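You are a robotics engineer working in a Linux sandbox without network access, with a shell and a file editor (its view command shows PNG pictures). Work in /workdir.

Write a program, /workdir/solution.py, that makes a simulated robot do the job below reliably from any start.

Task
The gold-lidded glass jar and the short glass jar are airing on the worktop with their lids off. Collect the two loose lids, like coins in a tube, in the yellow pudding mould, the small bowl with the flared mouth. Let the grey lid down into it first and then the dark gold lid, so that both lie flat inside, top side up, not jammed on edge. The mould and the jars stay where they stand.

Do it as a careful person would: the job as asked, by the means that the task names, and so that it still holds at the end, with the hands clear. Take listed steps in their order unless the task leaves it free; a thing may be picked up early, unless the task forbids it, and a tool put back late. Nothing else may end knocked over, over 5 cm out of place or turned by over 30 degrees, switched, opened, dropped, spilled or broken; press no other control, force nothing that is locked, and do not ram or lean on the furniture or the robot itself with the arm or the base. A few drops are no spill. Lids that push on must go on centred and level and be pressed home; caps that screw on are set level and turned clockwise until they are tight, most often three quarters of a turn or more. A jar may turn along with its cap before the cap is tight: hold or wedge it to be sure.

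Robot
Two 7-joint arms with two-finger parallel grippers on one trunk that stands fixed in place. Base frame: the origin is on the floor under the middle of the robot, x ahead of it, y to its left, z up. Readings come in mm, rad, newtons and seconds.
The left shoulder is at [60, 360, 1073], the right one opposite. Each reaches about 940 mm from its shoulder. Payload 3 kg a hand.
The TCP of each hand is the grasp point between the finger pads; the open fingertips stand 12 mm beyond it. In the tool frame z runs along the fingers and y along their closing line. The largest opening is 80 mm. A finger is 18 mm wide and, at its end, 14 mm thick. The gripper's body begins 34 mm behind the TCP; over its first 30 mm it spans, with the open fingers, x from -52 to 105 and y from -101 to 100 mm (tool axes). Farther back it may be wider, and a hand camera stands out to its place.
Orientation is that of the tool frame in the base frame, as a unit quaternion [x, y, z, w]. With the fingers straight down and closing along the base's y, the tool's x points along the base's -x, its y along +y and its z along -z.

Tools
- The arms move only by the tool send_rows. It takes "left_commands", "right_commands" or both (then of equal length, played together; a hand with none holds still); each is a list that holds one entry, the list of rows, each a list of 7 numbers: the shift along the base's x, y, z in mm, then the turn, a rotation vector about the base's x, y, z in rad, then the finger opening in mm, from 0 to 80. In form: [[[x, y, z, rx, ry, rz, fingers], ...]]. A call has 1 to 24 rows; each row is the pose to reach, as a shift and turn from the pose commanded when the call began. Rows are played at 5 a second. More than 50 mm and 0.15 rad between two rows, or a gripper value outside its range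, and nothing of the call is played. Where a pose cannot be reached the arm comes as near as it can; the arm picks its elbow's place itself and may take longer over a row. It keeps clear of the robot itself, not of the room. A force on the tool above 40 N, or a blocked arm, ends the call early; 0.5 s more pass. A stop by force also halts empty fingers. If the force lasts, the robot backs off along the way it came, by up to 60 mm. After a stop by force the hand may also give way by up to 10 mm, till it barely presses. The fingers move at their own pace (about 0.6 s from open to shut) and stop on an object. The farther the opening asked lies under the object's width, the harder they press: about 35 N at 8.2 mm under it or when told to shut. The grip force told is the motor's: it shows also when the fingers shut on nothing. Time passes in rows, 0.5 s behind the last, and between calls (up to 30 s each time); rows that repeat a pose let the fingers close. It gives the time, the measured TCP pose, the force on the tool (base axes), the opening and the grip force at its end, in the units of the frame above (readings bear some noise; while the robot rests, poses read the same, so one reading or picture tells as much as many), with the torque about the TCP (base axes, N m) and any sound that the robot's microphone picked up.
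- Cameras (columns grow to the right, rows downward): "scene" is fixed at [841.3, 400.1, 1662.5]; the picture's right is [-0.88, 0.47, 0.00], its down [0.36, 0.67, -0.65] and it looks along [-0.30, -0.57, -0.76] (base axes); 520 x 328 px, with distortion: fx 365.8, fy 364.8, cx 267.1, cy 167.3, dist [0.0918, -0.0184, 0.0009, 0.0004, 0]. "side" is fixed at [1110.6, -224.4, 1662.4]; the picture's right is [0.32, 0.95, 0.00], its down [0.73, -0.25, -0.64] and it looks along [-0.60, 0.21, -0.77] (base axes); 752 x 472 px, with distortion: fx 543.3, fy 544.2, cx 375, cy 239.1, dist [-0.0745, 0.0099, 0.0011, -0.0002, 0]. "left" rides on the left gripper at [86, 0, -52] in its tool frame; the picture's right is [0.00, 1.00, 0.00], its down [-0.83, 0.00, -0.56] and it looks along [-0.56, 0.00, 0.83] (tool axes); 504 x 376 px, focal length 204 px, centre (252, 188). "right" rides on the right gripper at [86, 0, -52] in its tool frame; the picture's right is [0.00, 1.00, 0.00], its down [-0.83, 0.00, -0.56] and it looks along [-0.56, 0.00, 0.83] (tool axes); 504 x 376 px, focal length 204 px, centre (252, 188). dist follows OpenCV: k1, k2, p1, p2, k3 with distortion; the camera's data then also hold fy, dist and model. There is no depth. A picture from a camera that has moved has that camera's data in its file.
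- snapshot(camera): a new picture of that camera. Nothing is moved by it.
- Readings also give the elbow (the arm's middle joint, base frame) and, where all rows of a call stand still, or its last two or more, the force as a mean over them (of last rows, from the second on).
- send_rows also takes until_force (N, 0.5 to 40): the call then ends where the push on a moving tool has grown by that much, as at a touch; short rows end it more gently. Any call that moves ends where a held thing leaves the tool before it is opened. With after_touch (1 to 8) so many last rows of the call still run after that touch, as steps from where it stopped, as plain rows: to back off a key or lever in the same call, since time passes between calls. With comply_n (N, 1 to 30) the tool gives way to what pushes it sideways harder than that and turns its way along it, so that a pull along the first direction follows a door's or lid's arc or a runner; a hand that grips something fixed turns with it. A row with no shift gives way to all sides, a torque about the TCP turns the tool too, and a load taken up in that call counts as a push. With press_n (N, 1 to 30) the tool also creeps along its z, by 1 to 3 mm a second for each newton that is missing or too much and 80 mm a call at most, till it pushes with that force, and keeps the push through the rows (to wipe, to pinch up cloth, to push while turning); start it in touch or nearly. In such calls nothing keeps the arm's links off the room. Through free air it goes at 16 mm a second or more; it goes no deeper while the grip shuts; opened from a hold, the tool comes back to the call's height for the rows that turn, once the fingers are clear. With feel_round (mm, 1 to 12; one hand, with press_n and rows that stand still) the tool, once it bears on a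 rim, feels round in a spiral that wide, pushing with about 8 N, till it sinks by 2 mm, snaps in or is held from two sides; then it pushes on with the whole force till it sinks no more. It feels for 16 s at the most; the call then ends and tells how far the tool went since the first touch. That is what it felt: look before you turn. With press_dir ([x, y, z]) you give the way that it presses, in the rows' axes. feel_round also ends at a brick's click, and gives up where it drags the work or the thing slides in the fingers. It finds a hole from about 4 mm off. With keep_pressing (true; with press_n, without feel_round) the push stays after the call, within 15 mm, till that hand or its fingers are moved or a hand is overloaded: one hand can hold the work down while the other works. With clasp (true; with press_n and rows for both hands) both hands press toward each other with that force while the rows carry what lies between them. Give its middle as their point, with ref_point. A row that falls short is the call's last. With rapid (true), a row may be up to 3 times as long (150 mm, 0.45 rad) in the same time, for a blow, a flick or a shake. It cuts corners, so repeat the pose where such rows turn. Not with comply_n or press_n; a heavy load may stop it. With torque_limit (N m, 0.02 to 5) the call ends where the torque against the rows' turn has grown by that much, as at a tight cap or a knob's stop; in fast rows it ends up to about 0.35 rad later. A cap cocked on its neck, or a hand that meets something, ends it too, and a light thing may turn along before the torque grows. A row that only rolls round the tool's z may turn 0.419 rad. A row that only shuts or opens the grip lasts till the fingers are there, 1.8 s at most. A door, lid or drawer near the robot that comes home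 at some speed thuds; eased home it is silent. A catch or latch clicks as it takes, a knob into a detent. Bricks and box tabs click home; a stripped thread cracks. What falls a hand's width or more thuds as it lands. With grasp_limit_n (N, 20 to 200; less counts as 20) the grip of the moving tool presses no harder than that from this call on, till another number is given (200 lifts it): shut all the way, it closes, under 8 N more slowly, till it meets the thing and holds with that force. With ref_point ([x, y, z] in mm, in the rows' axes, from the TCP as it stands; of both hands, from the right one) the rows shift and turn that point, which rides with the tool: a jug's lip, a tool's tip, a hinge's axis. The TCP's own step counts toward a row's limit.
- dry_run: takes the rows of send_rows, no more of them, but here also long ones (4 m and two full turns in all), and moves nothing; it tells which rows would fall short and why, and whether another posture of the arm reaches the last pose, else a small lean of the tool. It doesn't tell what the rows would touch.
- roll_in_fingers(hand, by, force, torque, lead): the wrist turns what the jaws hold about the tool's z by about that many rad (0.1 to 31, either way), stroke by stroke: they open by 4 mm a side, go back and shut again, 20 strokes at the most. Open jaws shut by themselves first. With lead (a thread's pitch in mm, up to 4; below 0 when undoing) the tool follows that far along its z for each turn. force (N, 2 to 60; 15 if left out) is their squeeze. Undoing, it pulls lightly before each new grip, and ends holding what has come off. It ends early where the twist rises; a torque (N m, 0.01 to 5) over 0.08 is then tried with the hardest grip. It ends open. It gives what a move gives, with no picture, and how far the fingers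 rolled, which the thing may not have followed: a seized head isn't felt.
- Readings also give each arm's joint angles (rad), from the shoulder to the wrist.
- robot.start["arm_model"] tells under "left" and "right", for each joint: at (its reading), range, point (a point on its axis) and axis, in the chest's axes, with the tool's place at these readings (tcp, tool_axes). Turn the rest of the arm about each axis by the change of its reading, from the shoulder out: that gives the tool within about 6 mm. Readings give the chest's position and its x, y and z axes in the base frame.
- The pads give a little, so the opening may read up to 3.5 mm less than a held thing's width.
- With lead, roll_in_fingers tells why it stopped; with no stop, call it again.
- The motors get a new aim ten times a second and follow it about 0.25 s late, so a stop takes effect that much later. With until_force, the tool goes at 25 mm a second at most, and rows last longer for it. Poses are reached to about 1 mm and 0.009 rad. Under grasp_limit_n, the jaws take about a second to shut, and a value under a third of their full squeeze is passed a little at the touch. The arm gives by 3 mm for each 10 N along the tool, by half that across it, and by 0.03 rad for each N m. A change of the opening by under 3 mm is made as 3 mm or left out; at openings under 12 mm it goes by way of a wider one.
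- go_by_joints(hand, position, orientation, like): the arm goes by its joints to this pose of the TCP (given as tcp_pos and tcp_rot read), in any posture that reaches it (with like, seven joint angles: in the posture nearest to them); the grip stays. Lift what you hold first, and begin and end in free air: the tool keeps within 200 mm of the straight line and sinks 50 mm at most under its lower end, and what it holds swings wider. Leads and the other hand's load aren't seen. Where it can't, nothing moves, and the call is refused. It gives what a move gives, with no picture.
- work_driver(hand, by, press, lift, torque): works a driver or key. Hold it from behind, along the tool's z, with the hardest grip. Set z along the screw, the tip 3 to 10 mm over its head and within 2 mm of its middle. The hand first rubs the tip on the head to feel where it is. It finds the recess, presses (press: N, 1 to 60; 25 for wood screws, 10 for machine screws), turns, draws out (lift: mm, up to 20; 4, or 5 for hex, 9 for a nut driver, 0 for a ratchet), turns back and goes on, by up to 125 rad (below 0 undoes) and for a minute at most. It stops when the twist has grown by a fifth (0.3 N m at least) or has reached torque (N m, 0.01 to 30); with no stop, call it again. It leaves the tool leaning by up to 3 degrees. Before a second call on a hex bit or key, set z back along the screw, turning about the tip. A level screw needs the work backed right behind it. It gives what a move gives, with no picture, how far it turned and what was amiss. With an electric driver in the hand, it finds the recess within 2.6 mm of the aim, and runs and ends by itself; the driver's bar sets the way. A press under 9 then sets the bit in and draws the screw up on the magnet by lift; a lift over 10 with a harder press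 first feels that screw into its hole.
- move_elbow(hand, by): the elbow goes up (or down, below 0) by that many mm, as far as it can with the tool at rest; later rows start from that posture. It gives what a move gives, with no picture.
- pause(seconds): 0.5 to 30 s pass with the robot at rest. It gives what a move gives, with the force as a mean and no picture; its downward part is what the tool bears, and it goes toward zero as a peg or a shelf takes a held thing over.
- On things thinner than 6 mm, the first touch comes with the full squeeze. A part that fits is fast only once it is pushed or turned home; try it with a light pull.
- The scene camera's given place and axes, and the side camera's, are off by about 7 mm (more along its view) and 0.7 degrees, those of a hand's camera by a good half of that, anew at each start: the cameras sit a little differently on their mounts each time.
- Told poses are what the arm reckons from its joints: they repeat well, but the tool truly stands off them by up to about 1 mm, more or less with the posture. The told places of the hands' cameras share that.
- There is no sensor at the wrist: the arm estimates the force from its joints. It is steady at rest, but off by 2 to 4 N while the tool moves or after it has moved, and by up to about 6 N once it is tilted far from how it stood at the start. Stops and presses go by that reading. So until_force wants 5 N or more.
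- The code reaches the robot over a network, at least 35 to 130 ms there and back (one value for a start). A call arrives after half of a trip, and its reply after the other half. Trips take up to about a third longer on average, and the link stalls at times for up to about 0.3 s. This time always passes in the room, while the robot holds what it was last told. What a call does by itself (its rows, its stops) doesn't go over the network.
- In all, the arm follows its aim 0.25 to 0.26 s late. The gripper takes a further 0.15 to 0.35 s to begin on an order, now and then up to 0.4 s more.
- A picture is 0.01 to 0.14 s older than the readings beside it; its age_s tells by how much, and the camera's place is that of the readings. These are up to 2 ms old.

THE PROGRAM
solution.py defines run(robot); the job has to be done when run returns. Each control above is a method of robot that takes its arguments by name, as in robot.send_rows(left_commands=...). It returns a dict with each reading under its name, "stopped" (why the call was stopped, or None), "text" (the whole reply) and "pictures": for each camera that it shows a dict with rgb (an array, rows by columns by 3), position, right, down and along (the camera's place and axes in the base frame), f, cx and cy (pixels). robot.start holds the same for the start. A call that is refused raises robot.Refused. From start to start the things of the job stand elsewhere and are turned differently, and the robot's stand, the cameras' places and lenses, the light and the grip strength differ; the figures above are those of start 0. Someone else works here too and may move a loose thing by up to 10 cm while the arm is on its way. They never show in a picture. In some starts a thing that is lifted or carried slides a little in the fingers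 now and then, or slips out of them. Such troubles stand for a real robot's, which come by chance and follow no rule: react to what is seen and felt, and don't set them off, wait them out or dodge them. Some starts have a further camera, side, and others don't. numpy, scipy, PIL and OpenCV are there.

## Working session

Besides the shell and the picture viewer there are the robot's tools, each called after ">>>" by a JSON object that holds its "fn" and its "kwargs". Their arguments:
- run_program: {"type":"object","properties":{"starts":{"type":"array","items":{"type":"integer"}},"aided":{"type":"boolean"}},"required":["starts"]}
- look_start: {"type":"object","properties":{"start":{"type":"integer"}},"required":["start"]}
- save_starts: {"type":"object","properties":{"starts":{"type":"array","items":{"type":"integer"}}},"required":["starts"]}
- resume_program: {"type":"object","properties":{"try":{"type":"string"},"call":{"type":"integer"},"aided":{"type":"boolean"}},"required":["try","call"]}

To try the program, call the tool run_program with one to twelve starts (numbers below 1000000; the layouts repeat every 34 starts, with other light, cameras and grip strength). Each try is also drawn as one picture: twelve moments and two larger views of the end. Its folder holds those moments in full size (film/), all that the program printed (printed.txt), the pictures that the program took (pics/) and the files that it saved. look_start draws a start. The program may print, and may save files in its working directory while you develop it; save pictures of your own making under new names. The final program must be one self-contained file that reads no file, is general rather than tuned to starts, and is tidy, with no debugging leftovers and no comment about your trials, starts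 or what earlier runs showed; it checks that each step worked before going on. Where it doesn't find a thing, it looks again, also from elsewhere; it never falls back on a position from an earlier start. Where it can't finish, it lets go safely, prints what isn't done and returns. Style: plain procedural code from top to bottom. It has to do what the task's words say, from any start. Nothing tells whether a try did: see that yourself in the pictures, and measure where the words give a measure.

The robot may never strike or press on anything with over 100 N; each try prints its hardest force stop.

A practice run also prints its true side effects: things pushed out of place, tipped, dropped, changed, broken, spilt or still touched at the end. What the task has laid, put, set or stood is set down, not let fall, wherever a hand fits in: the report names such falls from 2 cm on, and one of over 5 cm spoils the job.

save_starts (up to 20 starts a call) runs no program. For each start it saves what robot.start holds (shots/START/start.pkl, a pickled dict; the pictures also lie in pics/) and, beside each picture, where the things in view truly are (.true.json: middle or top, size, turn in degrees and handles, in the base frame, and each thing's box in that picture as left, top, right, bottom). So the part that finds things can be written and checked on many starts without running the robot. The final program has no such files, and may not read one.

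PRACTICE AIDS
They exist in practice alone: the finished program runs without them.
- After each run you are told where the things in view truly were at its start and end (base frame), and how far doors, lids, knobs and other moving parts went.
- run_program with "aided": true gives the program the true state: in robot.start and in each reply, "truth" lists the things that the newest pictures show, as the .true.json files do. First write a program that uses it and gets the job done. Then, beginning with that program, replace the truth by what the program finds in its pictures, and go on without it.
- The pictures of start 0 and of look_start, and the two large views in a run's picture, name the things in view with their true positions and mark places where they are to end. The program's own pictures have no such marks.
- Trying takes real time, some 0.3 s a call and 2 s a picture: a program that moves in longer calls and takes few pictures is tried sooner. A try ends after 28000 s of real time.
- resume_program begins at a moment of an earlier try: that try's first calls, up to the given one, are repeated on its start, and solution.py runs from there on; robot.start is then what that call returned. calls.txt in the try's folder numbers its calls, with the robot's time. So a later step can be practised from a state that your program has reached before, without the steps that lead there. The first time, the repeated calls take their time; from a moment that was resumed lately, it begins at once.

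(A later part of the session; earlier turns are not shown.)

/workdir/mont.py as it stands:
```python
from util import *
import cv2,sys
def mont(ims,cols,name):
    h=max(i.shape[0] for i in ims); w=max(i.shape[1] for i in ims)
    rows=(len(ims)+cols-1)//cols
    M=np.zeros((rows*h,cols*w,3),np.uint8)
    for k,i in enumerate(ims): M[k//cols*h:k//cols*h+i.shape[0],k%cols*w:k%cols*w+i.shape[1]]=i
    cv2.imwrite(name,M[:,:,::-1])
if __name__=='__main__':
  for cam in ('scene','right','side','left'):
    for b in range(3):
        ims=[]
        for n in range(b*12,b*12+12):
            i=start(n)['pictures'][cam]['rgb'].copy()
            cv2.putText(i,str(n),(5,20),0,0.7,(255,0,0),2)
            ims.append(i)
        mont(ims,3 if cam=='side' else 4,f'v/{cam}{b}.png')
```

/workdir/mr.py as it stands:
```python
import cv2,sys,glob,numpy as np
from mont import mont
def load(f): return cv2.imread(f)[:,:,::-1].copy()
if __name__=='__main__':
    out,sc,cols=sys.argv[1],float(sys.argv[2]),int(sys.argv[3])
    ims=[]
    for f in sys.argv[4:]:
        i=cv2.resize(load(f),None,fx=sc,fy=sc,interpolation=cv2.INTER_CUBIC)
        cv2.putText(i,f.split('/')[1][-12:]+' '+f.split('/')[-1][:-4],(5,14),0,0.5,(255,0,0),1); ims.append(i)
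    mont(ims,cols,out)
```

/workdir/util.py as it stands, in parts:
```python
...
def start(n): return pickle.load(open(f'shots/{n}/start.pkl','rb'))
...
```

View /workdir/v/a.png

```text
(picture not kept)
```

View /workdir/v/b.png

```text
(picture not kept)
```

```bash
cd /workdir; cat > exphead.py <<'E'
import numpy as np, cv2
from scipy.spatial.transform import Rotation as Rot
DOWN=Rot.from_quat([0,1,0,0])
st={}
RB=[None]
def pose(h): return np.array(st[h+'_tcp_pos']),Rot.from_quat(st[h+'_tcp_rot'])
def ori(yaw,tilt=0): return Rot.from_euler('z',yaw,degrees=True)*Rot.from_euler('y',-tilt,degrees=True)*DOWN
def go(h,p,R,g,step=40,say=True,**kw):
    robot=RB[0]
    for it in range(5):
        p0,R0=pose(h)
        d=np.array(p)-p0; w=(R*R0.inv()).as_rotvec()
        n=int(max(np.linalg.norm(d)/step,np.linalg.norm(w)/0.13))+1
        m=min(n,22)
        rows=[list(d*(k+1)/n)+list(w*(k+1)/n)+[g] for k in range(m)]
        rows.append(rows[-1]); rows.append(rows[-1])
        r=robot.send_rows(**{h+'_commands':[rows]},**kw)
        st.update(r)
        if m==n or r['stopped']: break
    if say: print(h,np.round(p,1),'->',st[h+'_tcp_pos'],'F',st[h+'_ft_force'],'gap',st[h+'_finger_gap'],st[h+'_gripper_force'],r['stopped'],[k+':'+str(r[k]) for k in r if 'sound' in k or 'reach' in k or 'heard' in k])
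    return r
def grip(h,g,n=4,**kw):
    r=RB[0].send_rows(**{h+'_commands':[[[0,0,0,0,0,0,g]]*n]},**kw); st.update(r)
    print('grip',g,'->',st[h+'_finger_gap'],st[h+'_gripper_force'],st[h+'_tcp_pos'],st[h+'_ft_force'],r['stopped'],[k+':'+str(r[k]) for k in r if 'sound' in k or 'heard' in k]); return r
def things(T):
    m=np.array([t for t in T if t['name']=='flan mould'][0]['top'])
    L=sorted([t for t in T if t['name']=='jar lid'],key=lambda t:-t['size'][0])
    return m,np.array(L[0]['centre']),np.array(L[1]['centre'])
def tell(h):
    r=RB[0].snapshot(camera=h)
    print('   T',[(t['name'],t.get('centre',t.get('top')),t.get('tilt')) for t in r.get('truth',[]) if 'lid' in t['name'] or 'pudd' in t['name']])
E
cat exphead.py > solution.py; cat >> solution.py <<'E'
def run(robot):
    RB[0]=robot; st.update(robot.start)
    m,g,o=things(robot.start['truth'])
    h='left'
    go(h,[m[0],m[1],1000],ori(0),60)
    for yaw,gap in ((0,64),(0,68),(0,72),(-9,72),(-18,72),(-27,72)):
        go(h,[m[0],m[1],975],ori(yaw),gap)
        go(h,[m[0],m[1],960],ori(yaw),gap)
        r=go(h,[m[0],m[1],925],ori(yaw),gap,step=1,until_force=5)
        if gap==64: print(r['text'])
        grip(h,55); tell(h)
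    go(h,[m[0],m[1],1000],ori(0),80)
    go(h,[g[0],g[1],1000],ori(0),80)
    go(h,[g[0],g[1],922],ori(0),80)
    go(h,[g[0],g[1],905],ori(0),80,step=1,until_force=5)
    go(h,[g[0],g[1],918],ori(0),80)
    r=grip(h,0); print(r['text'])
    go(h,[g[0],g[1],1000],ori(0),0); tell(h)
    go(h,[m[0],m[1],1000],ori(0),0); tell(h)
    go(h,[m[0],m[1],965],ori(0),0); tell(h)
    go(h,[m[0],m[1],948],ori(0),0,step=1,until_force=5); tell(h)
    w=st[h+'_finger_gap']
    r=grip(h,w+4); print(r['text']); tell(h)
    grip(h,55); tell(h)
    go(h,[m[0],m[1],1000],ori(0),55); tell(h)
E
```

```text
(no output)
```

>>> {"fn": "run_program", "kwargs": {"starts": [9], "aided": true}}

```text
start 9: the program ran to its end; ended at 70 s after 51 calls; force stops 2, the hardest at 60 N; side effects: flan mould was pushed out of place; picture: runs/004_start9/film.png
truly, at the start (base frame, mm): jar lid middle [710.0, 150.0, 906.0], turned -90.0 degrees; flan mould top [677.0, 10.0, 904.0], turned 148.0 degrees; jar lid middle [710.0, -160.0, 906.0], turned -90.0 degrees; pudding mould middle [677.0, 10.0, 930.0], turned 148.0 degrees; slice of bread middle [924.0, -280.0, 924.0]; slice of bread middle [924.0, -156.0, 924.0]; wooden board middle [925.0, -220.0, 909.0], turned -90.0 degrees
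truly, at the end (base frame, mm): jar lid middle [710.0, 150.0, 906.0], turned -90.0 degrees; flan mould top [716.0, 148.0, 916.0], turned 164.0 degrees; jar lid middle [710.0, -160.0, 906.0], turned -90.0 degrees; pudding mould middle [716.0, 148.0, 942.0], turned 164.0 degrees; tongs middle [875.0, 135.0, 915.0], turned -87.0 degrees; slice of bread middle [924.0, -156.0, 924.0]; top left kitchen bench drawer middle [878.0, 60.0, 768.0], slid to 0.0 (shut 0.0, open 635.0); wooden board middle [925.0, -220.0, 909.0], turned -90.0 degrees; slice of bread middle [924.0, -280.0, 924.0]; second left kitchen bench drawer middle [878.0, 60.0, 627.0], slid to 0.0 (shut 0.0, open 635.0)
truly, parts that move: top left kitchen bench drawer slides from 0 (shut) to 635 (open) mm: 0 at the start, 0 to 0 on the way, 0 at the end; second left kitchen bench drawer slides from 0 (shut) to 635 (open) mm: 0 at the start, 0 to 0 on the way, 0 at the end
 -1.92]
chest position: [0.0, 0.0, 1073.0]
chest axes: [[1.0, 0.0, 0.0], [0.0, 1.0, 0.0], [0.0, 0.0, 1.0]]
stops so far: 2, the hardest at 60 N
left [ 710.  150. 1000.] -> [710.0, 149.8, 1000.5] F [-1.2, 0.0, 0.4] gap 0.0 20.0 None []
   T [('jar lid', [710.0, 150.0, 906.0], 0), ('jar lid', [710.0, -160.0, 906.0], 0), ('pudding mould', [716.0, 148.0, 942.0], 0)]
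left [ 677.   10. 1000.] -> [677.3, 9.8, 1000.1] F [-0.9, 1.2, -0.8] gap 0.0 20.4 None []
   T [('jar lid', [710.0, 150.0, 906.0], 0), ('jar lid', [710.0, -160.0, 906.0], 0), ('pudding mould', [716.0, 148.0, 942.0], 0)]
left [677.  10. 965.] -> [676.9, 10.4, 964.6] F [-0.4, 1.1, 1.1] gap 0.0 20.2 None []
   T [('jar lid', [710.0, 150.0, 906.0], 0), ('jar lid', [710.0, -160.0, 906.0], 0), ('pudding mould', [716.0, 148.0, 942.0], 0)]
left [677.  10. 948.] -> [676.9, 9.7, 948.3] F [1.3, 2.7, 0.8] gap 0.0 20.4 None []
   T [('jar lid', [710.0, 150.0, 906.0], 0), ('jar lid', [710.0, -160.0, 906.0], 0), ('pudding mould', [716.0, 148.0, 942.0], 0)]
grip 4.0 -> 4.0 0.1 [676.9, 9.5, 948.6] [1.2, 1.9, 0.8] None []
time: 66.6
left_tcp_pos: [676.9, 9.5, 948.6]
left_tcp_rot: [-0.001, 1.0, 0.0, 0.0]
left_ft_force: [1.2, 1.9, 0.8]
left_mean force: [1.27, 2.05, 0.81]
left_ft_torque: [-0.33, 0.19, -0.17]
left_finger_gap: 4.0
left_gripper_force: 0.1
left_joint angles: [0.407, 0.621, 0.14, 1.496, -0.094, 1.031, 0.569]
left_elbow: [285.0, 251.1, 1282.0]
right_tcp_pos: [607.2, -250.4, 1225.6]
right_tcp_rot: [0.0, 1.0, 0.0, 0.0]
right_ft_force: [-0.7, -0.3, -1.0]
right_mean force: [-0.69, -0.29, -1.0]
right_ft_torque: [-0.01, -0.18, -0.04]
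right_finger_gap: 80.0
right_gripper_force: 0.1
right_joint angles: [0.106, -0.009, 0.091, 1.681, 0.0, 1.47, 0.197]
right_elbow: [137.9, -344.0, 1390.1]
left joints allow a turn about the tool's z of: [4.538, -1.745]
chest position: [0.0, 0.0, 1073.0]
chest axes: [[1.0, 0.0, 0.0], [0.0, 1.0, 0.0], [0.0, 0.0, 1.0]]
stops so far: 2, the hardest at 60 N
   T [('jar lid', [710.0, 150.0, 906.0], 0), ('jar lid', [710.0, -160.0, 906.0], 0), ('pudding mould', [716.0, 148.0, 942.0], 0)]
grip 55 -> 55.2 0.2 [676.9, 9.5, 948.6] [1.2, 2.0, 0.9] None []
   T [('jar lid', [710.0, 150.0, 906.0], 0), ('jar lid', [710.0, -160.0, 906.0], 0), ('pudding mould', [716.0, 148.0, 942.0], 0)]
left [ 677.   10. 1000.] -> [677.6, 10.3, 999.8] F [-0.2, 4.0, -0.8] gap 55.2 0.0 None []
   T [('jar lid', [710.0, 150.0, 906.0], 0), ('jar lid', [710.0, -160.0, 906.0], 0), ('pudding mould', [716.0, 148.0, 942.0], 0)]
```

```bash
cd /workdir; grep -vE '^(left_|right_|chest|time|stops|left joints|right joints)' runs/004_start9/printed.txt | cut -c1-260 | head -52
```

```text
left [ 677.   10. 1000.] -> [676.8, 10.1, 1000.1] F [-1.5, 0.8, 0.0] gap 60.1 0.1 None []
left [677.  10. 975.] -> [676.9, 9.6, 974.8] F [-1.9, 2.8, 0.0] gap 64.0 0.1 None []
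left [677.  10. 960.] -> [676.8, 10.5, 960.0] F [0.3, 2.7, -0.3] gap 64.0 0.0 None []
left [677.  10. 925.] -> [677.8, 10.2, 943.7] F [-0.7, 1.5, 1.3] gap 63.6 0.0 stopped in row 21 (left hand): the force on the tool changed by as much as was asked; the commanded pose now lies on the row's line, as far along as the tool got []
stopped in row 21 (left hand): the force on the tool changed by as much as was asked; the commanded pose now lies on the row's line, as far along as the tool got
grip 55 -> 54.6 0.0 [677.8, 10.3, 943.7] [-0.7, 1.4, 0.4] None []
   T [('jar lid', [710.0, 150.0, 906.0], 0), ('jar lid', [710.0, -160.0, 906.0], 0), ('pudding mould', [677.0, 10.0, 930.0], 0)]
left [677.  10. 975.] -> [676.4, 9.7, 974.8] F [-0.6, 0.5, -0.9] gap 67.6 0.0 None []
left [677.  10. 960.] -> [677.4, 9.6, 960.2] F [-0.9, 0.2, -0.4] gap 67.6 0.1 None []
left [677.  10. 925.] -> [677.4, 10.0, 947.9] F [-0.8, 1.8, -0.3] gap 67.2 0.0 stopped in row 16 (left hand): the force on the tool changed by as much as was asked; the commanded pose now lies on the row's line, as far along as the tool got []
grip 55 -> 54.4 0.1 [677.4, 10.0, 947.9] [-0.8, 1.7, -0.2] None []
   T [('jar lid', [710.0, 150.0, 906.0], 0), ('jar lid', [710.0, -160.0, 906.0], 0), ('pudding mould', [677.0, 10.0, 930.0], 0)]
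left [677.  10. 975.] -> [676.6, 10.2, 975.2] F [-1.5, 2.1, 0.6] gap 72.2 0.1 None []
left [677.  10. 960.] -> [676.4, 10.0, 959.9] F [-1.4, 2.1, 0.6] gap 72.2 0.1 None []
left [677.  10. 925.] -> [677.3, 9.4, 956.8] F [-1.2, 3.8, 0.4] gap 71.8 0.2 stopped in row 7 (left hand): the force on the tool changed by as much as was asked; the commanded pose now lies on the row's line, as far along as the tool got []
grip 55 -> 55.0 0.0 [676.9, 10.3, 956.9] [-1.5, 3.3, -0.3] None []
   T [('jar lid', [710.0, 150.0, 906.0], 0), ('jar lid', [710.0, -160.0, 906.0], 0), ('pudding mould', [677.0, 10.0, 930.0], 0)]
left [677.  10. 975.] -> [677.1, 9.9, 975.3] F [-0.5, 2.5, -1.0] gap 72.0 0.1 None []
left [677.  10. 960.] -> [677.3, 9.5, 960.4] F [0.9, 2.3, 1.0] gap 72.0 0.0 None []
left [677.  10. 925.] -> [677.7, 9.8, 957.2] F [0.1, 2.1, 0.6] gap 71.4 0.2 stopped in row 7 (left hand): the force on the tool changed by as much as was asked; the commanded pose now lies on the row's line, as far along as the tool got []
grip 55 -> 55.2 0.1 [677.7, 9.7, 957.3] [0.1, 2.1, 0.9] None []
   T [('jar lid', [710.0, 150.0, 906.0], 0), ('jar lid', [710.0, -160.0, 906.0], 0), ('pudding mould', [678.0, 10.0, 930.0], 0)]
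left [677.  10. 975.] -> [676.8, 10.4, 975.3] F [-0.6, 2.3, -0.9] gap 72.2 0.0 None []
left [677.  10. 960.] -> [677.1, 10.0, 960.3] F [0.3, 2.3, -0.3] gap 72.2 0.1 None []
left [677.  10. 925.] -> [677.5, 9.9, 957.4] F [0.2, 2.0, -1.4] gap 71.8 0.2 stopped in row 7 (left hand): the force on the tool changed by as much as was asked; the commanded pose now lies on the row's line, as far along as the tool got []
grip 55 -> 54.8 0.0 [677.6, 9.9, 957.4] [0.2, 2.0, -0.9] None []
   T [('jar lid', [710.0, 150.0, 906.0], 0), ('jar lid', [710.0, -160.0, 906.0], 0), ('pudding mould', [678.0, 10.0, 930.0], 0)]
left [677.  10. 975.] -> [676.4, 10.4, 974.8] F [-0.8, 1.4, -0.8] gap 71.8 0.1 None []
left [677.  10. 960.] -> [676.5, 9.8, 960.7] F [2.1, 1.7, 1.6] gap 71.8 0.1 None []
left [677.  10. 925.] -> [676.8, 9.6, 956.8] F [1.3, 3.1, 0.8] gap 71.4 0.0 stopped in row 8 (left hand): the force on the tool changed by as much as was asked; the commanded pose now lies on the row's line, as far along as the tool got []
grip 55 -> 55.4 0.1 [676.8, 9.6, 956.9] [1.3, 3.0, 1.0] None []
   T [('jar lid', [710.0, 150.0, 906.0], 0), ('jar lid', [710.0, -160.0, 906.0], 0), ('pudding mould', [678.0, 9.0, 930.0], 0)]
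left [ 677.   10. 1000.] -> [676.9, 10.3, 999.8] F [-1.3, 2.1, -1.8] gap 79.0 0.1 None []
left [ 710.  150. 1000.] -> [710.1, 149.8, 1000.7] F [0.6, 2.1, -1.4] gap 79.0 0.1 None []
left [710. 150. 922.] -> [714.8, 148.1, 971.7] F [-1.9, 1.6, -0.9] gap 75.4 0.1 stopped in row 3 (left hand): the force on the tool passed its limit at 60 N (the readings are from after the stop); the commanded pose is now the measured one []
left [710. 150. 905.] -> [714.8, 148.0, 971.7] F [-1.1, 1.8, -1.2] gap 75.6 0.0 stopped in row 7 (left hand): the force on the tool changed by as much as was asked; the commanded pose now lies on the row's line, as far along as the tool got []
left [710. 150. 918.] -> [716.4, 147.7, 970.9] F [-0.9, 0.9, 3.8] gap 75.6 0.1 stopped in row 3 (left hand): the force on the tool passed its limit at 50 N (the readings are from after the stop); the commanded pose is now the measured one []
grip 0 -> 0.0 20.1 [716.0, 147.8, 969.6] [-0.3, 1.2, 1.4] None []
left [ 710.  150. 1000.] -> [710.0, 149.8, 1000.5] F [-1.2, 0.0, 0.4] gap 0.0 20.0 None []
   T [('jar lid', [710.0, 150.0, 906.0], 0), ('jar lid', [710.0, -160.0, 906.0], 0), ('pudding mould', [716.0, 148.0, 942.0], 0)]
left [ 677.   10. 1000.] -> [677.3, 9.8, 1000.1] F [-0.9, 1.2, -0.8] gap 0.0 20.4 None []
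   T [('jar lid', [710.0, 150.0, 906.0], 0), ('jar lid', [710.0, -160.0, 906.0], 0), ('pudding mould', [716.0, 148.0, 942.0], 0)]
left [677.  10. 965.] -> [676.9, 10.4, 964.6] F [-0.4, 1.1, 1.1] gap 0.0 20.2 None []
   T [('jar lid', [710.0, 150.0, 906.0], 0), ('jar lid', [710.0, -160.0, 906.0], 0), ('pudding mould', [716.0, 148.0, 942.0], 0)]
left [677.  10. 948.] -> [676.9, 9.7, 948.3] F [1.3, 2.7, 0.8] gap 0.0 20.4 None []
   T [('jar lid', [710.0, 150.0, 906.0], 0), ('jar lid', [710.0, -160.0, 906.0], 0), ('pudding mould', [716.0, 148.0, 942.0], 0)]
grip 4.0 -> 4.0 0.1 [676.9, 9.5, 948.6] [1.2, 1.9, 0.8] None []
   T [('jar lid', [710.0, 150.0, 906.0], 0), ('jar lid', [710.0, -160.0, 906.0], 0), ('pudding mould', [716.0, 148.0, 942.0], 0)]
grip 55 -> 55.2 0.2 [676.9, 9.5, 948.6] [1.2, 2.0, 0.9] None []
   T [('jar lid', [710.0, 150.0, 906.0], 0), ('jar lid', [710.0, -160.0, 906.0], 0), ('pudding mould', [716.0, 148.0, 942.0], 0)]
left [ 677.   10. 1000.] -> [677.6, 10.3, 999.8] F [-0.2, 4.0, -0.8] gap 55.2 0.0 None []
   T [('jar lid', [710.0, 150.0, 906.0], 0), ('jar lid', [710.0, -160.0, 906.0], 0), ('pudding mould', [716.0, 148.0, 942.0], 0)]
```

```bash
cd /workdir; cat exphead.py > solution.py; cat >> solution.py <<'E'
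def run(robot):
    RB[0]=robot; st.update(robot.start)
    m,g,o=things(robot.start['truth'])
    for h,g,yaw,zr,op in (('left',g,0,957,71),('right',o,0,950,68)):
        home=pose(h)
        go(h,[g[0],g[1],1000],ori(0),80)
        go(h,[g[0],g[1],925],ori(0),80)
        go(h,[g[0],g[1],918],ori(0),80,step=2)
        for y in (0,8,16,24,32):
            grip(h,78); go(h,[g[0],g[1],918],ori(y if h=='right' else -y),78,say=False); grip(h,0)
        grip(h,78); go(h,[g[0],g[1],918],ori(0),78)
        r=grip(h,0)
        go(h,[g[0],g[1],1000],ori(0),0); tell(h)
        go(h,[m[0],m[1],1000],ori(0),0); tell(h)
        go(h,[m[0],m[1],970],ori(0),0); tell(h)
        go(h,[m[0],m[1],zr],ori(0),0,step=1,until_force=5); tell(h)
        r=grip(h,op); tell(h)
        grip(h,55); tell(h)
        go(h,[m[0],m[1],1000],ori(0),55); tell(h)
        go(h,home[0],home[1],55)
E
```

```text
(no output)
```

>>> {"fn": "run_program", "kwargs": {"starts": [9], "aided": true}}

```text
start 9: the program ran to its end; ended at 100 s after 72 calls; force stops 0; side effects: none; picture: runs/005_start9/film.png
truly, at the start (base frame, mm): jar lid middle [710.0, 150.0, 906.0], turned -90.0 degrees; flan mould top [677.0, 10.0, 904.0], turned 148.0 degrees; jar lid middle [710.0, -160.0, 906.0], turned -90.0 degrees; pudding mould middle [677.0, 10.0, 930.0], turned 148.0 degrees; slice of bread middle [924.0, -280.0, 924.0]; slice of bread middle [924.0, -156.0, 924.0]; wooden board middle [925.0, -220.0, 909.0], turned -90.0 degrees
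truly, at the end (base frame, mm): jar lid middle [648.0, -12.0, 910.0], turned -85.0 degrees; flan mould top [644.0, -16.0, 904.0], turned 164.0 degrees; jar lid middle [642.0, -24.0, 922.0], turned 28.0 degrees; pudding mould middle [644.0, -16.0, 930.0], turned 164.0 degrees; slice of bread middle [924.0, -280.0, 924.0]; slice of bread middle [924.0, -156.0, 924.0]; wooden board middle [925.0, -220.0, 909.0], turned -90.0 degrees
truly, parts that move: top left kitchen bench drawer slides from 0 (shut) to 635 (open) mm: 0 at the start, 0 to 0 on the way, 0 at the end; second left kitchen bench drawer slides from 0 (shut) to 635 (open) mm: 0 at the start, 0 to 0 on the way, 0 at the end
] [0.6, 0.2, -1.4] None []
grip 0 -> 64.7 25.2 [710.2, -160.1, 917.9] [-0.1, -1.0, -0.3] None []
grip 78 -> 77.7 0.1 [710.2, -160.2, 918.0] [0.1, -1.2, -0.3] None []
grip 0 -> 64.3 26.2 [710.1, -159.3, 918.2] [-0.7, -1.8, 1.2] None []
grip 78 -> 78.3 0.3 [710.0, -159.5, 917.1] [-0.4, -1.2, -1.7] None []
grip 0 -> 65.1 26.5 [709.7, -160.2, 918.6] [0.1, -0.9, -0.7] None []
grip 78 -> 77.9 0.0 [709.7, -160.2, 918.6] [0.0, -0.8, -0.7] None []
grip 0 -> 64.9 25.7 [709.8, -159.9, 917.6] [0.3, -1.0, -0.5] None []
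grip 78 -> 77.7 0.1 [709.8, -159.9, 917.6] [0.3, -1.0, -0.7] None []
right [ 710. -160.  918.] -> [710.8, -159.5, 917.9] F [-2.4, -1.4, -0.5] gap 77.7 0.1 None []
grip 0 -> 65.1 26.0 [710.8, -159.5, 917.9] [-2.3, -1.4, -0.4] None []
right [ 710. -160. 1000.] -> [709.7, -159.9, 1000.8] F [0.3, -0.3, 1.1] gap 65.1 26.4 None []
   T [('jar lid', [654.0, -10.0, 910.0], 0), ('jar lid', [709.0, -160.0, 989.0], 1), ('pudding mould', [650.0, -11.0, 930.0], 0)]
right [ 677.   10. 1000.] -> [676.7, 9.8, 999.6] F [-0.6, -0.5, -0.3] gap 65.1 25.9 None []
   T [('jar lid', [654.0, -10.0, 910.0], 0), ('jar lid', [676.0, 10.0, 988.0], 1), ('pudding mould', [650.0, -11.0, 930.0], 0)]
right [677.  10. 970.] -> [676.5, 9.7, 969.4] F [-0.1, -0.2, 0.0] gap 65.3 26.1 None []
   T [('jar lid', [644.0, -18.0, 922.0], 22), ('jar lid', [676.0, 10.0, 958.0], 4), ('pudding mould', [644.0, -16.0, 943.0], 22)]
right [677.  10. 950.] -> [677.5, 10.4, 960.1] F [-0.5, -0.6, 0.0] gap 65.3 25.7 stopped in row 14 (right hand): the force on the tool changed by as much as was asked; the commanded pose now lies on the row's line, as far along as the tool got []
   T [('jar lid', [639.0, -21.0, 928.0], 37), ('jar lid', [677.0, 10.0, 949.0], 5), ('pudding mould', [644.0, -16.0, 948.0], 37)]
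grip 68 -> 68.2 0.1 [677.7, 9.6, 960.1] [-0.8, -0.4, -0.4] None []
   T [('jar lid', [648.0, -12.0, 910.0], 0), ('jar lid', [642.0, -24.0, 922.0], 180), ('pudding mould', [644.0, -16.0, 930.0], 0)]
grip 55 -> 55.2 0.1 [677.7, 9.5, 960.1] [-0.8, -0.4, -0.3] None []
   T [('jar lid', [648.0, -12.0, 910.0], 0), ('jar lid', [642.0, -24.0, 922.0], 180), ('pudding mould', [644.0, -16.0, 930.0], 0)]
right [ 677.   10. 1000.] -> [676.8, 9.9, 1000.0] F [-0.5, -0.1, -0.8] gap 55.2 0.2 None []
   T [('jar lid', [648.0, -12.0, 910.0], 0), ('jar lid', [642.0, -24.0, 922.0], 180), ('pudding mould', [644.0, -16.0, 930.0], 0)]
right [ 607.4 -250.3 1225.5] -> [607.0, -249.9, 1225.7] F [-0.7, -0.4, 1.2] gap 55.2 0.0 None []
```

```bash
cd /workdir; cut -c1-200 $(ls -d runs/* | tail -1)/printed.txt
```

```text
left [ 710.  150. 1000.] -> [709.7, 149.9, 1000.0] F [-1.3, 2.4, -1.9] gap 80.0 0.1 None []
left [710. 150. 925.] -> [710.6, 149.8, 925.0] F [-2.2, 3.7, 2.0] gap 80.0 0.0 None []
left [710. 150. 918.] -> [710.0, 150.7, 917.6] F [-0.1, 2.7, -0.9] gap 80.0 0.1 None []
grip 78 -> 80.0 0.0 [710.0, 150.7, 917.7] [-0.2, 2.6, -0.9] None []
grip 0 -> 68.7 26.1 [710.0, 149.7, 917.8] [-1.0, 2.2, -0.7] None []
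grip 78 -> 78.5 0.1 [710.0, 149.7, 917.8] [-1.0, 2.1, -0.7] None []
grip 0 -> 68.0 25.6 [709.5, 149.9, 918.2] [-0.6, 0.2, -0.9] None []
grip 78 -> 78.1 0.0 [709.5, 149.9, 918.2] [-0.7, 0.3, -1.0] None []
grip 0 -> 67.8 25.9 [710.0, 150.3, 918.6] [-0.2, 1.4, 0.0] None []
grip 78 -> 77.7 0.0 [710.1, 150.3, 918.6] [-0.2, 1.4, 0.0] None []
grip 0 -> 68.7 26.0 [710.2, 150.1, 917.3] [-1.0, 2.8, 1.0] None []
grip 78 -> 78.5 0.1 [710.2, 150.1, 917.3] [-1.0, 2.8, 1.0] None []
grip 0 -> 68.2 25.8 [709.9, 150.0, 918.5] [0.3, 2.2, 0.9] None []
grip 78 -> 78.1 0.0 [709.9, 150.0, 918.6] [0.4, 2.2, 1.0] None []
left [710. 150. 918.] -> [710.2, 149.8, 917.8] F [-1.8, 0.8, -1.0] gap 78.1 0.0 None []
grip 0 -> 68.7 26.1 [710.2, 149.8, 917.7] [-1.9, 0.8, -0.9] None []
left [ 710.  150. 1000.] -> [710.0, 149.6, 1000.0] F [-0.5, 1.3, -0.9] gap 68.7 25.4 None []
   T [('jar lid', [709.0, 150.0, 988.0], 0), ('jar lid', [710.0, -160.0, 906.0], 0), ('pudding mould', [671.0, -6.0, 930.0], 0)]
left [ 677.   10. 1000.] -> [676.7, 10.2, 1000.1] F [-0.1, 2.4, -0.2] gap 68.7 26.2 None []
   T [('jar lid', [676.0, 10.0, 988.0], 0), ('jar lid', [710.0, -160.0, 906.0], 0), ('pudding mould', [671.0, -6.0, 930.0], 0)]
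left [677.  10. 970.] -> [677.0, 10.0, 970.3] F [-1.6, 2.2, 0.6] gap 68.7 26.1 None []
   T [('jar lid', [676.0, 10.0, 956.0], 0), ('jar lid', [710.0, -160.0, 906.0], 0), ('pudding mould', [673.0, -11.0, 935.0], 8)]
left [677.  10. 957.] -> [677.2, 10.1, 963.0] F [0.4, 2.9, 1.6] gap 68.7 25.5 stopped in row 12 (left hand): the force on the tool changed by as much as was asked; the commanded pose now lies on the r
   T [('jar lid', [677.0, 10.0, 949.0], 0), ('jar lid', [710.0, -160.0, 906.0], 0), ('pudding mould', [674.0, -11.0, 943.0], 22)]
grip 71 -> 71.6 0.1 [677.1, 10.1, 962.9] [0.2, 2.6, 0.2] None []
   T [('jar lid', [679.0, -24.0, 910.0], 0), ('jar lid', [710.0, -160.0, 906.0], 0), ('pudding mould', [676.0, -29.0, 930.0], 0)]
grip 55 -> 54.6 0.0 [677.2, 10.1, 962.9] [0.2, 2.6, 0.2] None []
   T [('jar lid', [679.0, -24.0, 910.0], 0), ('jar lid', [710.0, -160.0, 906.0], 0), ('pudding mould', [676.0, -29.0, 930.0], 0)]
left [ 677.   10. 1000.] -> [676.3, 10.1, 1000.2] F [-0.2, 0.8, 0.1] gap 54.6 0.1 None []
   T [('jar lid', [679.0, -24.0, 910.0], 0), ('jar lid', [710.0, -160.0, 906.0], 0), ('pudding mould', [676.0, -29.0, 930.0], 0)]
left [ 623.4  300.7 1276.7] -> [624.0, 300.7, 1276.5] F [-0.2, 2.3, -0.6] gap 54.6 0.0 None []
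right [ 710. -160. 1000.] -> [709.8, -159.2, 1000.2] F [-1.2, -0.1, -0.6] gap 80.0 0.1 None []
right [ 710. -160.  925.] -> [710.1, -160.2, 925.4] F [-0.6, -0.9, 0.6] gap 80.0 0.0 None []
right [ 710. -160.  918.] -> [710.2, -160.6, 917.7] F [0.5, 0.2, -1.3] gap 80.0 0.1 None []
grip 78 -> 80.0 0.0 [710.1, -160.5, 917.8] [0.5, 0.3, -1.4] None []
grip 0 -> 65.1 26.1 [710.0, -160.2, 917.9] [0.4, 0.4, -1.8] None []
grip 78 -> 78.1 0.0 [710.0, -160.2, 918.1] [0.6, 0.2, -1.4] None []
grip 0 -> 64.7 25.2 [710.2, -160.1, 917.9] [-0.1, -1.0, -0.3] None []
grip 78 -> 77.7 0.1 [710.2, -160.2, 918.0] [0.1, -1.2, -0.3] None []
grip 0 -> 64.3 26.2 [710.1, -159.3, 918.2] [-0.7, -1.8, 1.2] None []
grip 78 -> 78.3 0.3 [710.0, -159.5, 917.1] [-0.4, -1.2, -1.7] None []
grip 0 -> 65.1 26.5 [709.7, -160.2, 918.6] [0.1, -0.9, -0.7] None []
grip 78 -> 77.9 0.0 [709.7, -160.2, 918.6] [0.0, -0.8, -0.7] None []
grip 0 -> 64.9 25.7 [709.8, -159.9, 917.6] [0.3, -1.0, -0.5] None []
grip 78 -> 77.7 0.1 [709.8, -159.9, 917.6] [0.3, -1.0, -0.7] None []
right [ 710. -160.  918.] -> [710.8, -159.5, 917.9] F [-2.4, -1.4, -0.5] gap 77.7 0.1 None []
grip 0 -> 65.1 26.0 [710.8, -159.5, 917.9] [-2.3, -1.4, -0.4] None []
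right [ 710. -160. 1000.] -> [709.7, -159.9, 1000.8] F [0.3, -0.3, 1.1] gap 65.1 26.4 None []
   T [('jar lid', [654.0, -10.0, 910.0], 0), ('jar lid', [709.0, -160.0, 989.0], 1), ('pudding mould', [650.0, -11.0, 930.0], 0)]
right [ 677.   10. 1000.] -> [676.7, 9.8, 999.6] F [-0.6, -0.5, -0.3] gap 65.1 25.9 None []
   T [('jar lid', [654.0, -10.0, 910.0], 0), ('jar lid', [676.0, 10.0, 988.0], 1), ('pudding mould', [650.0, -11.0, 930.0], 0)]
right [677.  10. 970.] -> [676.5, 9.7, 969.4] F [-0.1, -0.2, 0.0] gap 65.3 26.1 None []
   T [('jar lid', [644.0, -18.0, 922.0], 22), ('jar lid', [676.0, 10.0, 958.0], 4), ('pudding mould', [644.0, -16.0, 943.0], 22)]
right [677.  10. 950.] -> [677.5, 10.4, 960.1] F [-0.5, -0.6, 0.0] gap 65.3 25.7 stopped in row 14 (right hand): the force on the tool changed by as much as was asked; the commanded pose now lies on t
   T [('jar lid', [639.0, -21.0, 928.0], 37), ('jar lid', [677.0, 10.0, 949.0], 5), ('pudding mould', [644.0, -16.0, 948.0], 37)]
grip 68 -> 68.2 0.1 [677.7, 9.6, 960.1] [-0.8, -0.4, -0.4] None []
   T [('jar lid', [648.0, -12.0, 910.0], 0), ('jar lid', [642.0, -24.0, 922.0], 180), ('pudding mould', [644.0, -16.0, 930.0], 0)]
grip 55 -> 55.2 0.1 [677.7, 9.5, 960.1] [-0.8, -0.4, -0.3] None []
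   T [('jar lid', [648.0, -12.0, 910.0], 0), ('jar lid', [642.0, -24.0, 922.0], 180), ('pudding mould', [644.0, -16.0, 930.0], 0)]
right [ 677.   10. 1000.] -> [676.8, 9.9, 1000.0] F [-0.5, -0.1, -0.8] gap 55.2 0.2 None []
   T [('jar lid', [648.0, -12.0, 910.0], 0), ('jar lid', [642.0, -24.0, 922.0], 180), ('pudding mould', [644.0, -16.0, 930.0], 0)]
right [ 607.4 -250.3 1225.5] -> [607.0, -249.9, 1225.7] F [-0.7, -0.4, 1.2] gap 55.2 0.0 None []
```

```bash
cd /workdir; ls runs/005_start9/pics/*.png | xargs -n1 basename | tr '\n' ' '; python3 -c "
from util import *
from mont import mont
ims=[]
for n in (0,1,2,3,6,8):
  for h in ('left','right'):
    i=start(n)['pictures'][h]['rgb']
    ims.append(cv2.resize(np.hstack([i[240:345,85:185],i[240:345,319:419]]),None,fx=3,fy=3,interpolation=cv2.INTER_CUBIC))
mont(ims,3,'v/a.png')
"; F=(runs/005_start9/pics/*_left.png); G=(runs/005_start9/pics/*_right.png); python3 mr.py v/b.png 1.2 3 ${F[1]} ${F[2]} ${F[7]} ${G[1]} ${G[2]} ${G[7]}
```

```text
000_left.png 000_right.png 000_scene.png 000_side.png 029_left.png 031_left.png 033_left.png 036_left.png 038_left.png 040_left.png 042_left.png 073_right.png 075_right.png 077_right.png 080_right.png 082_right.png 084_right.png 086_right.png 
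```

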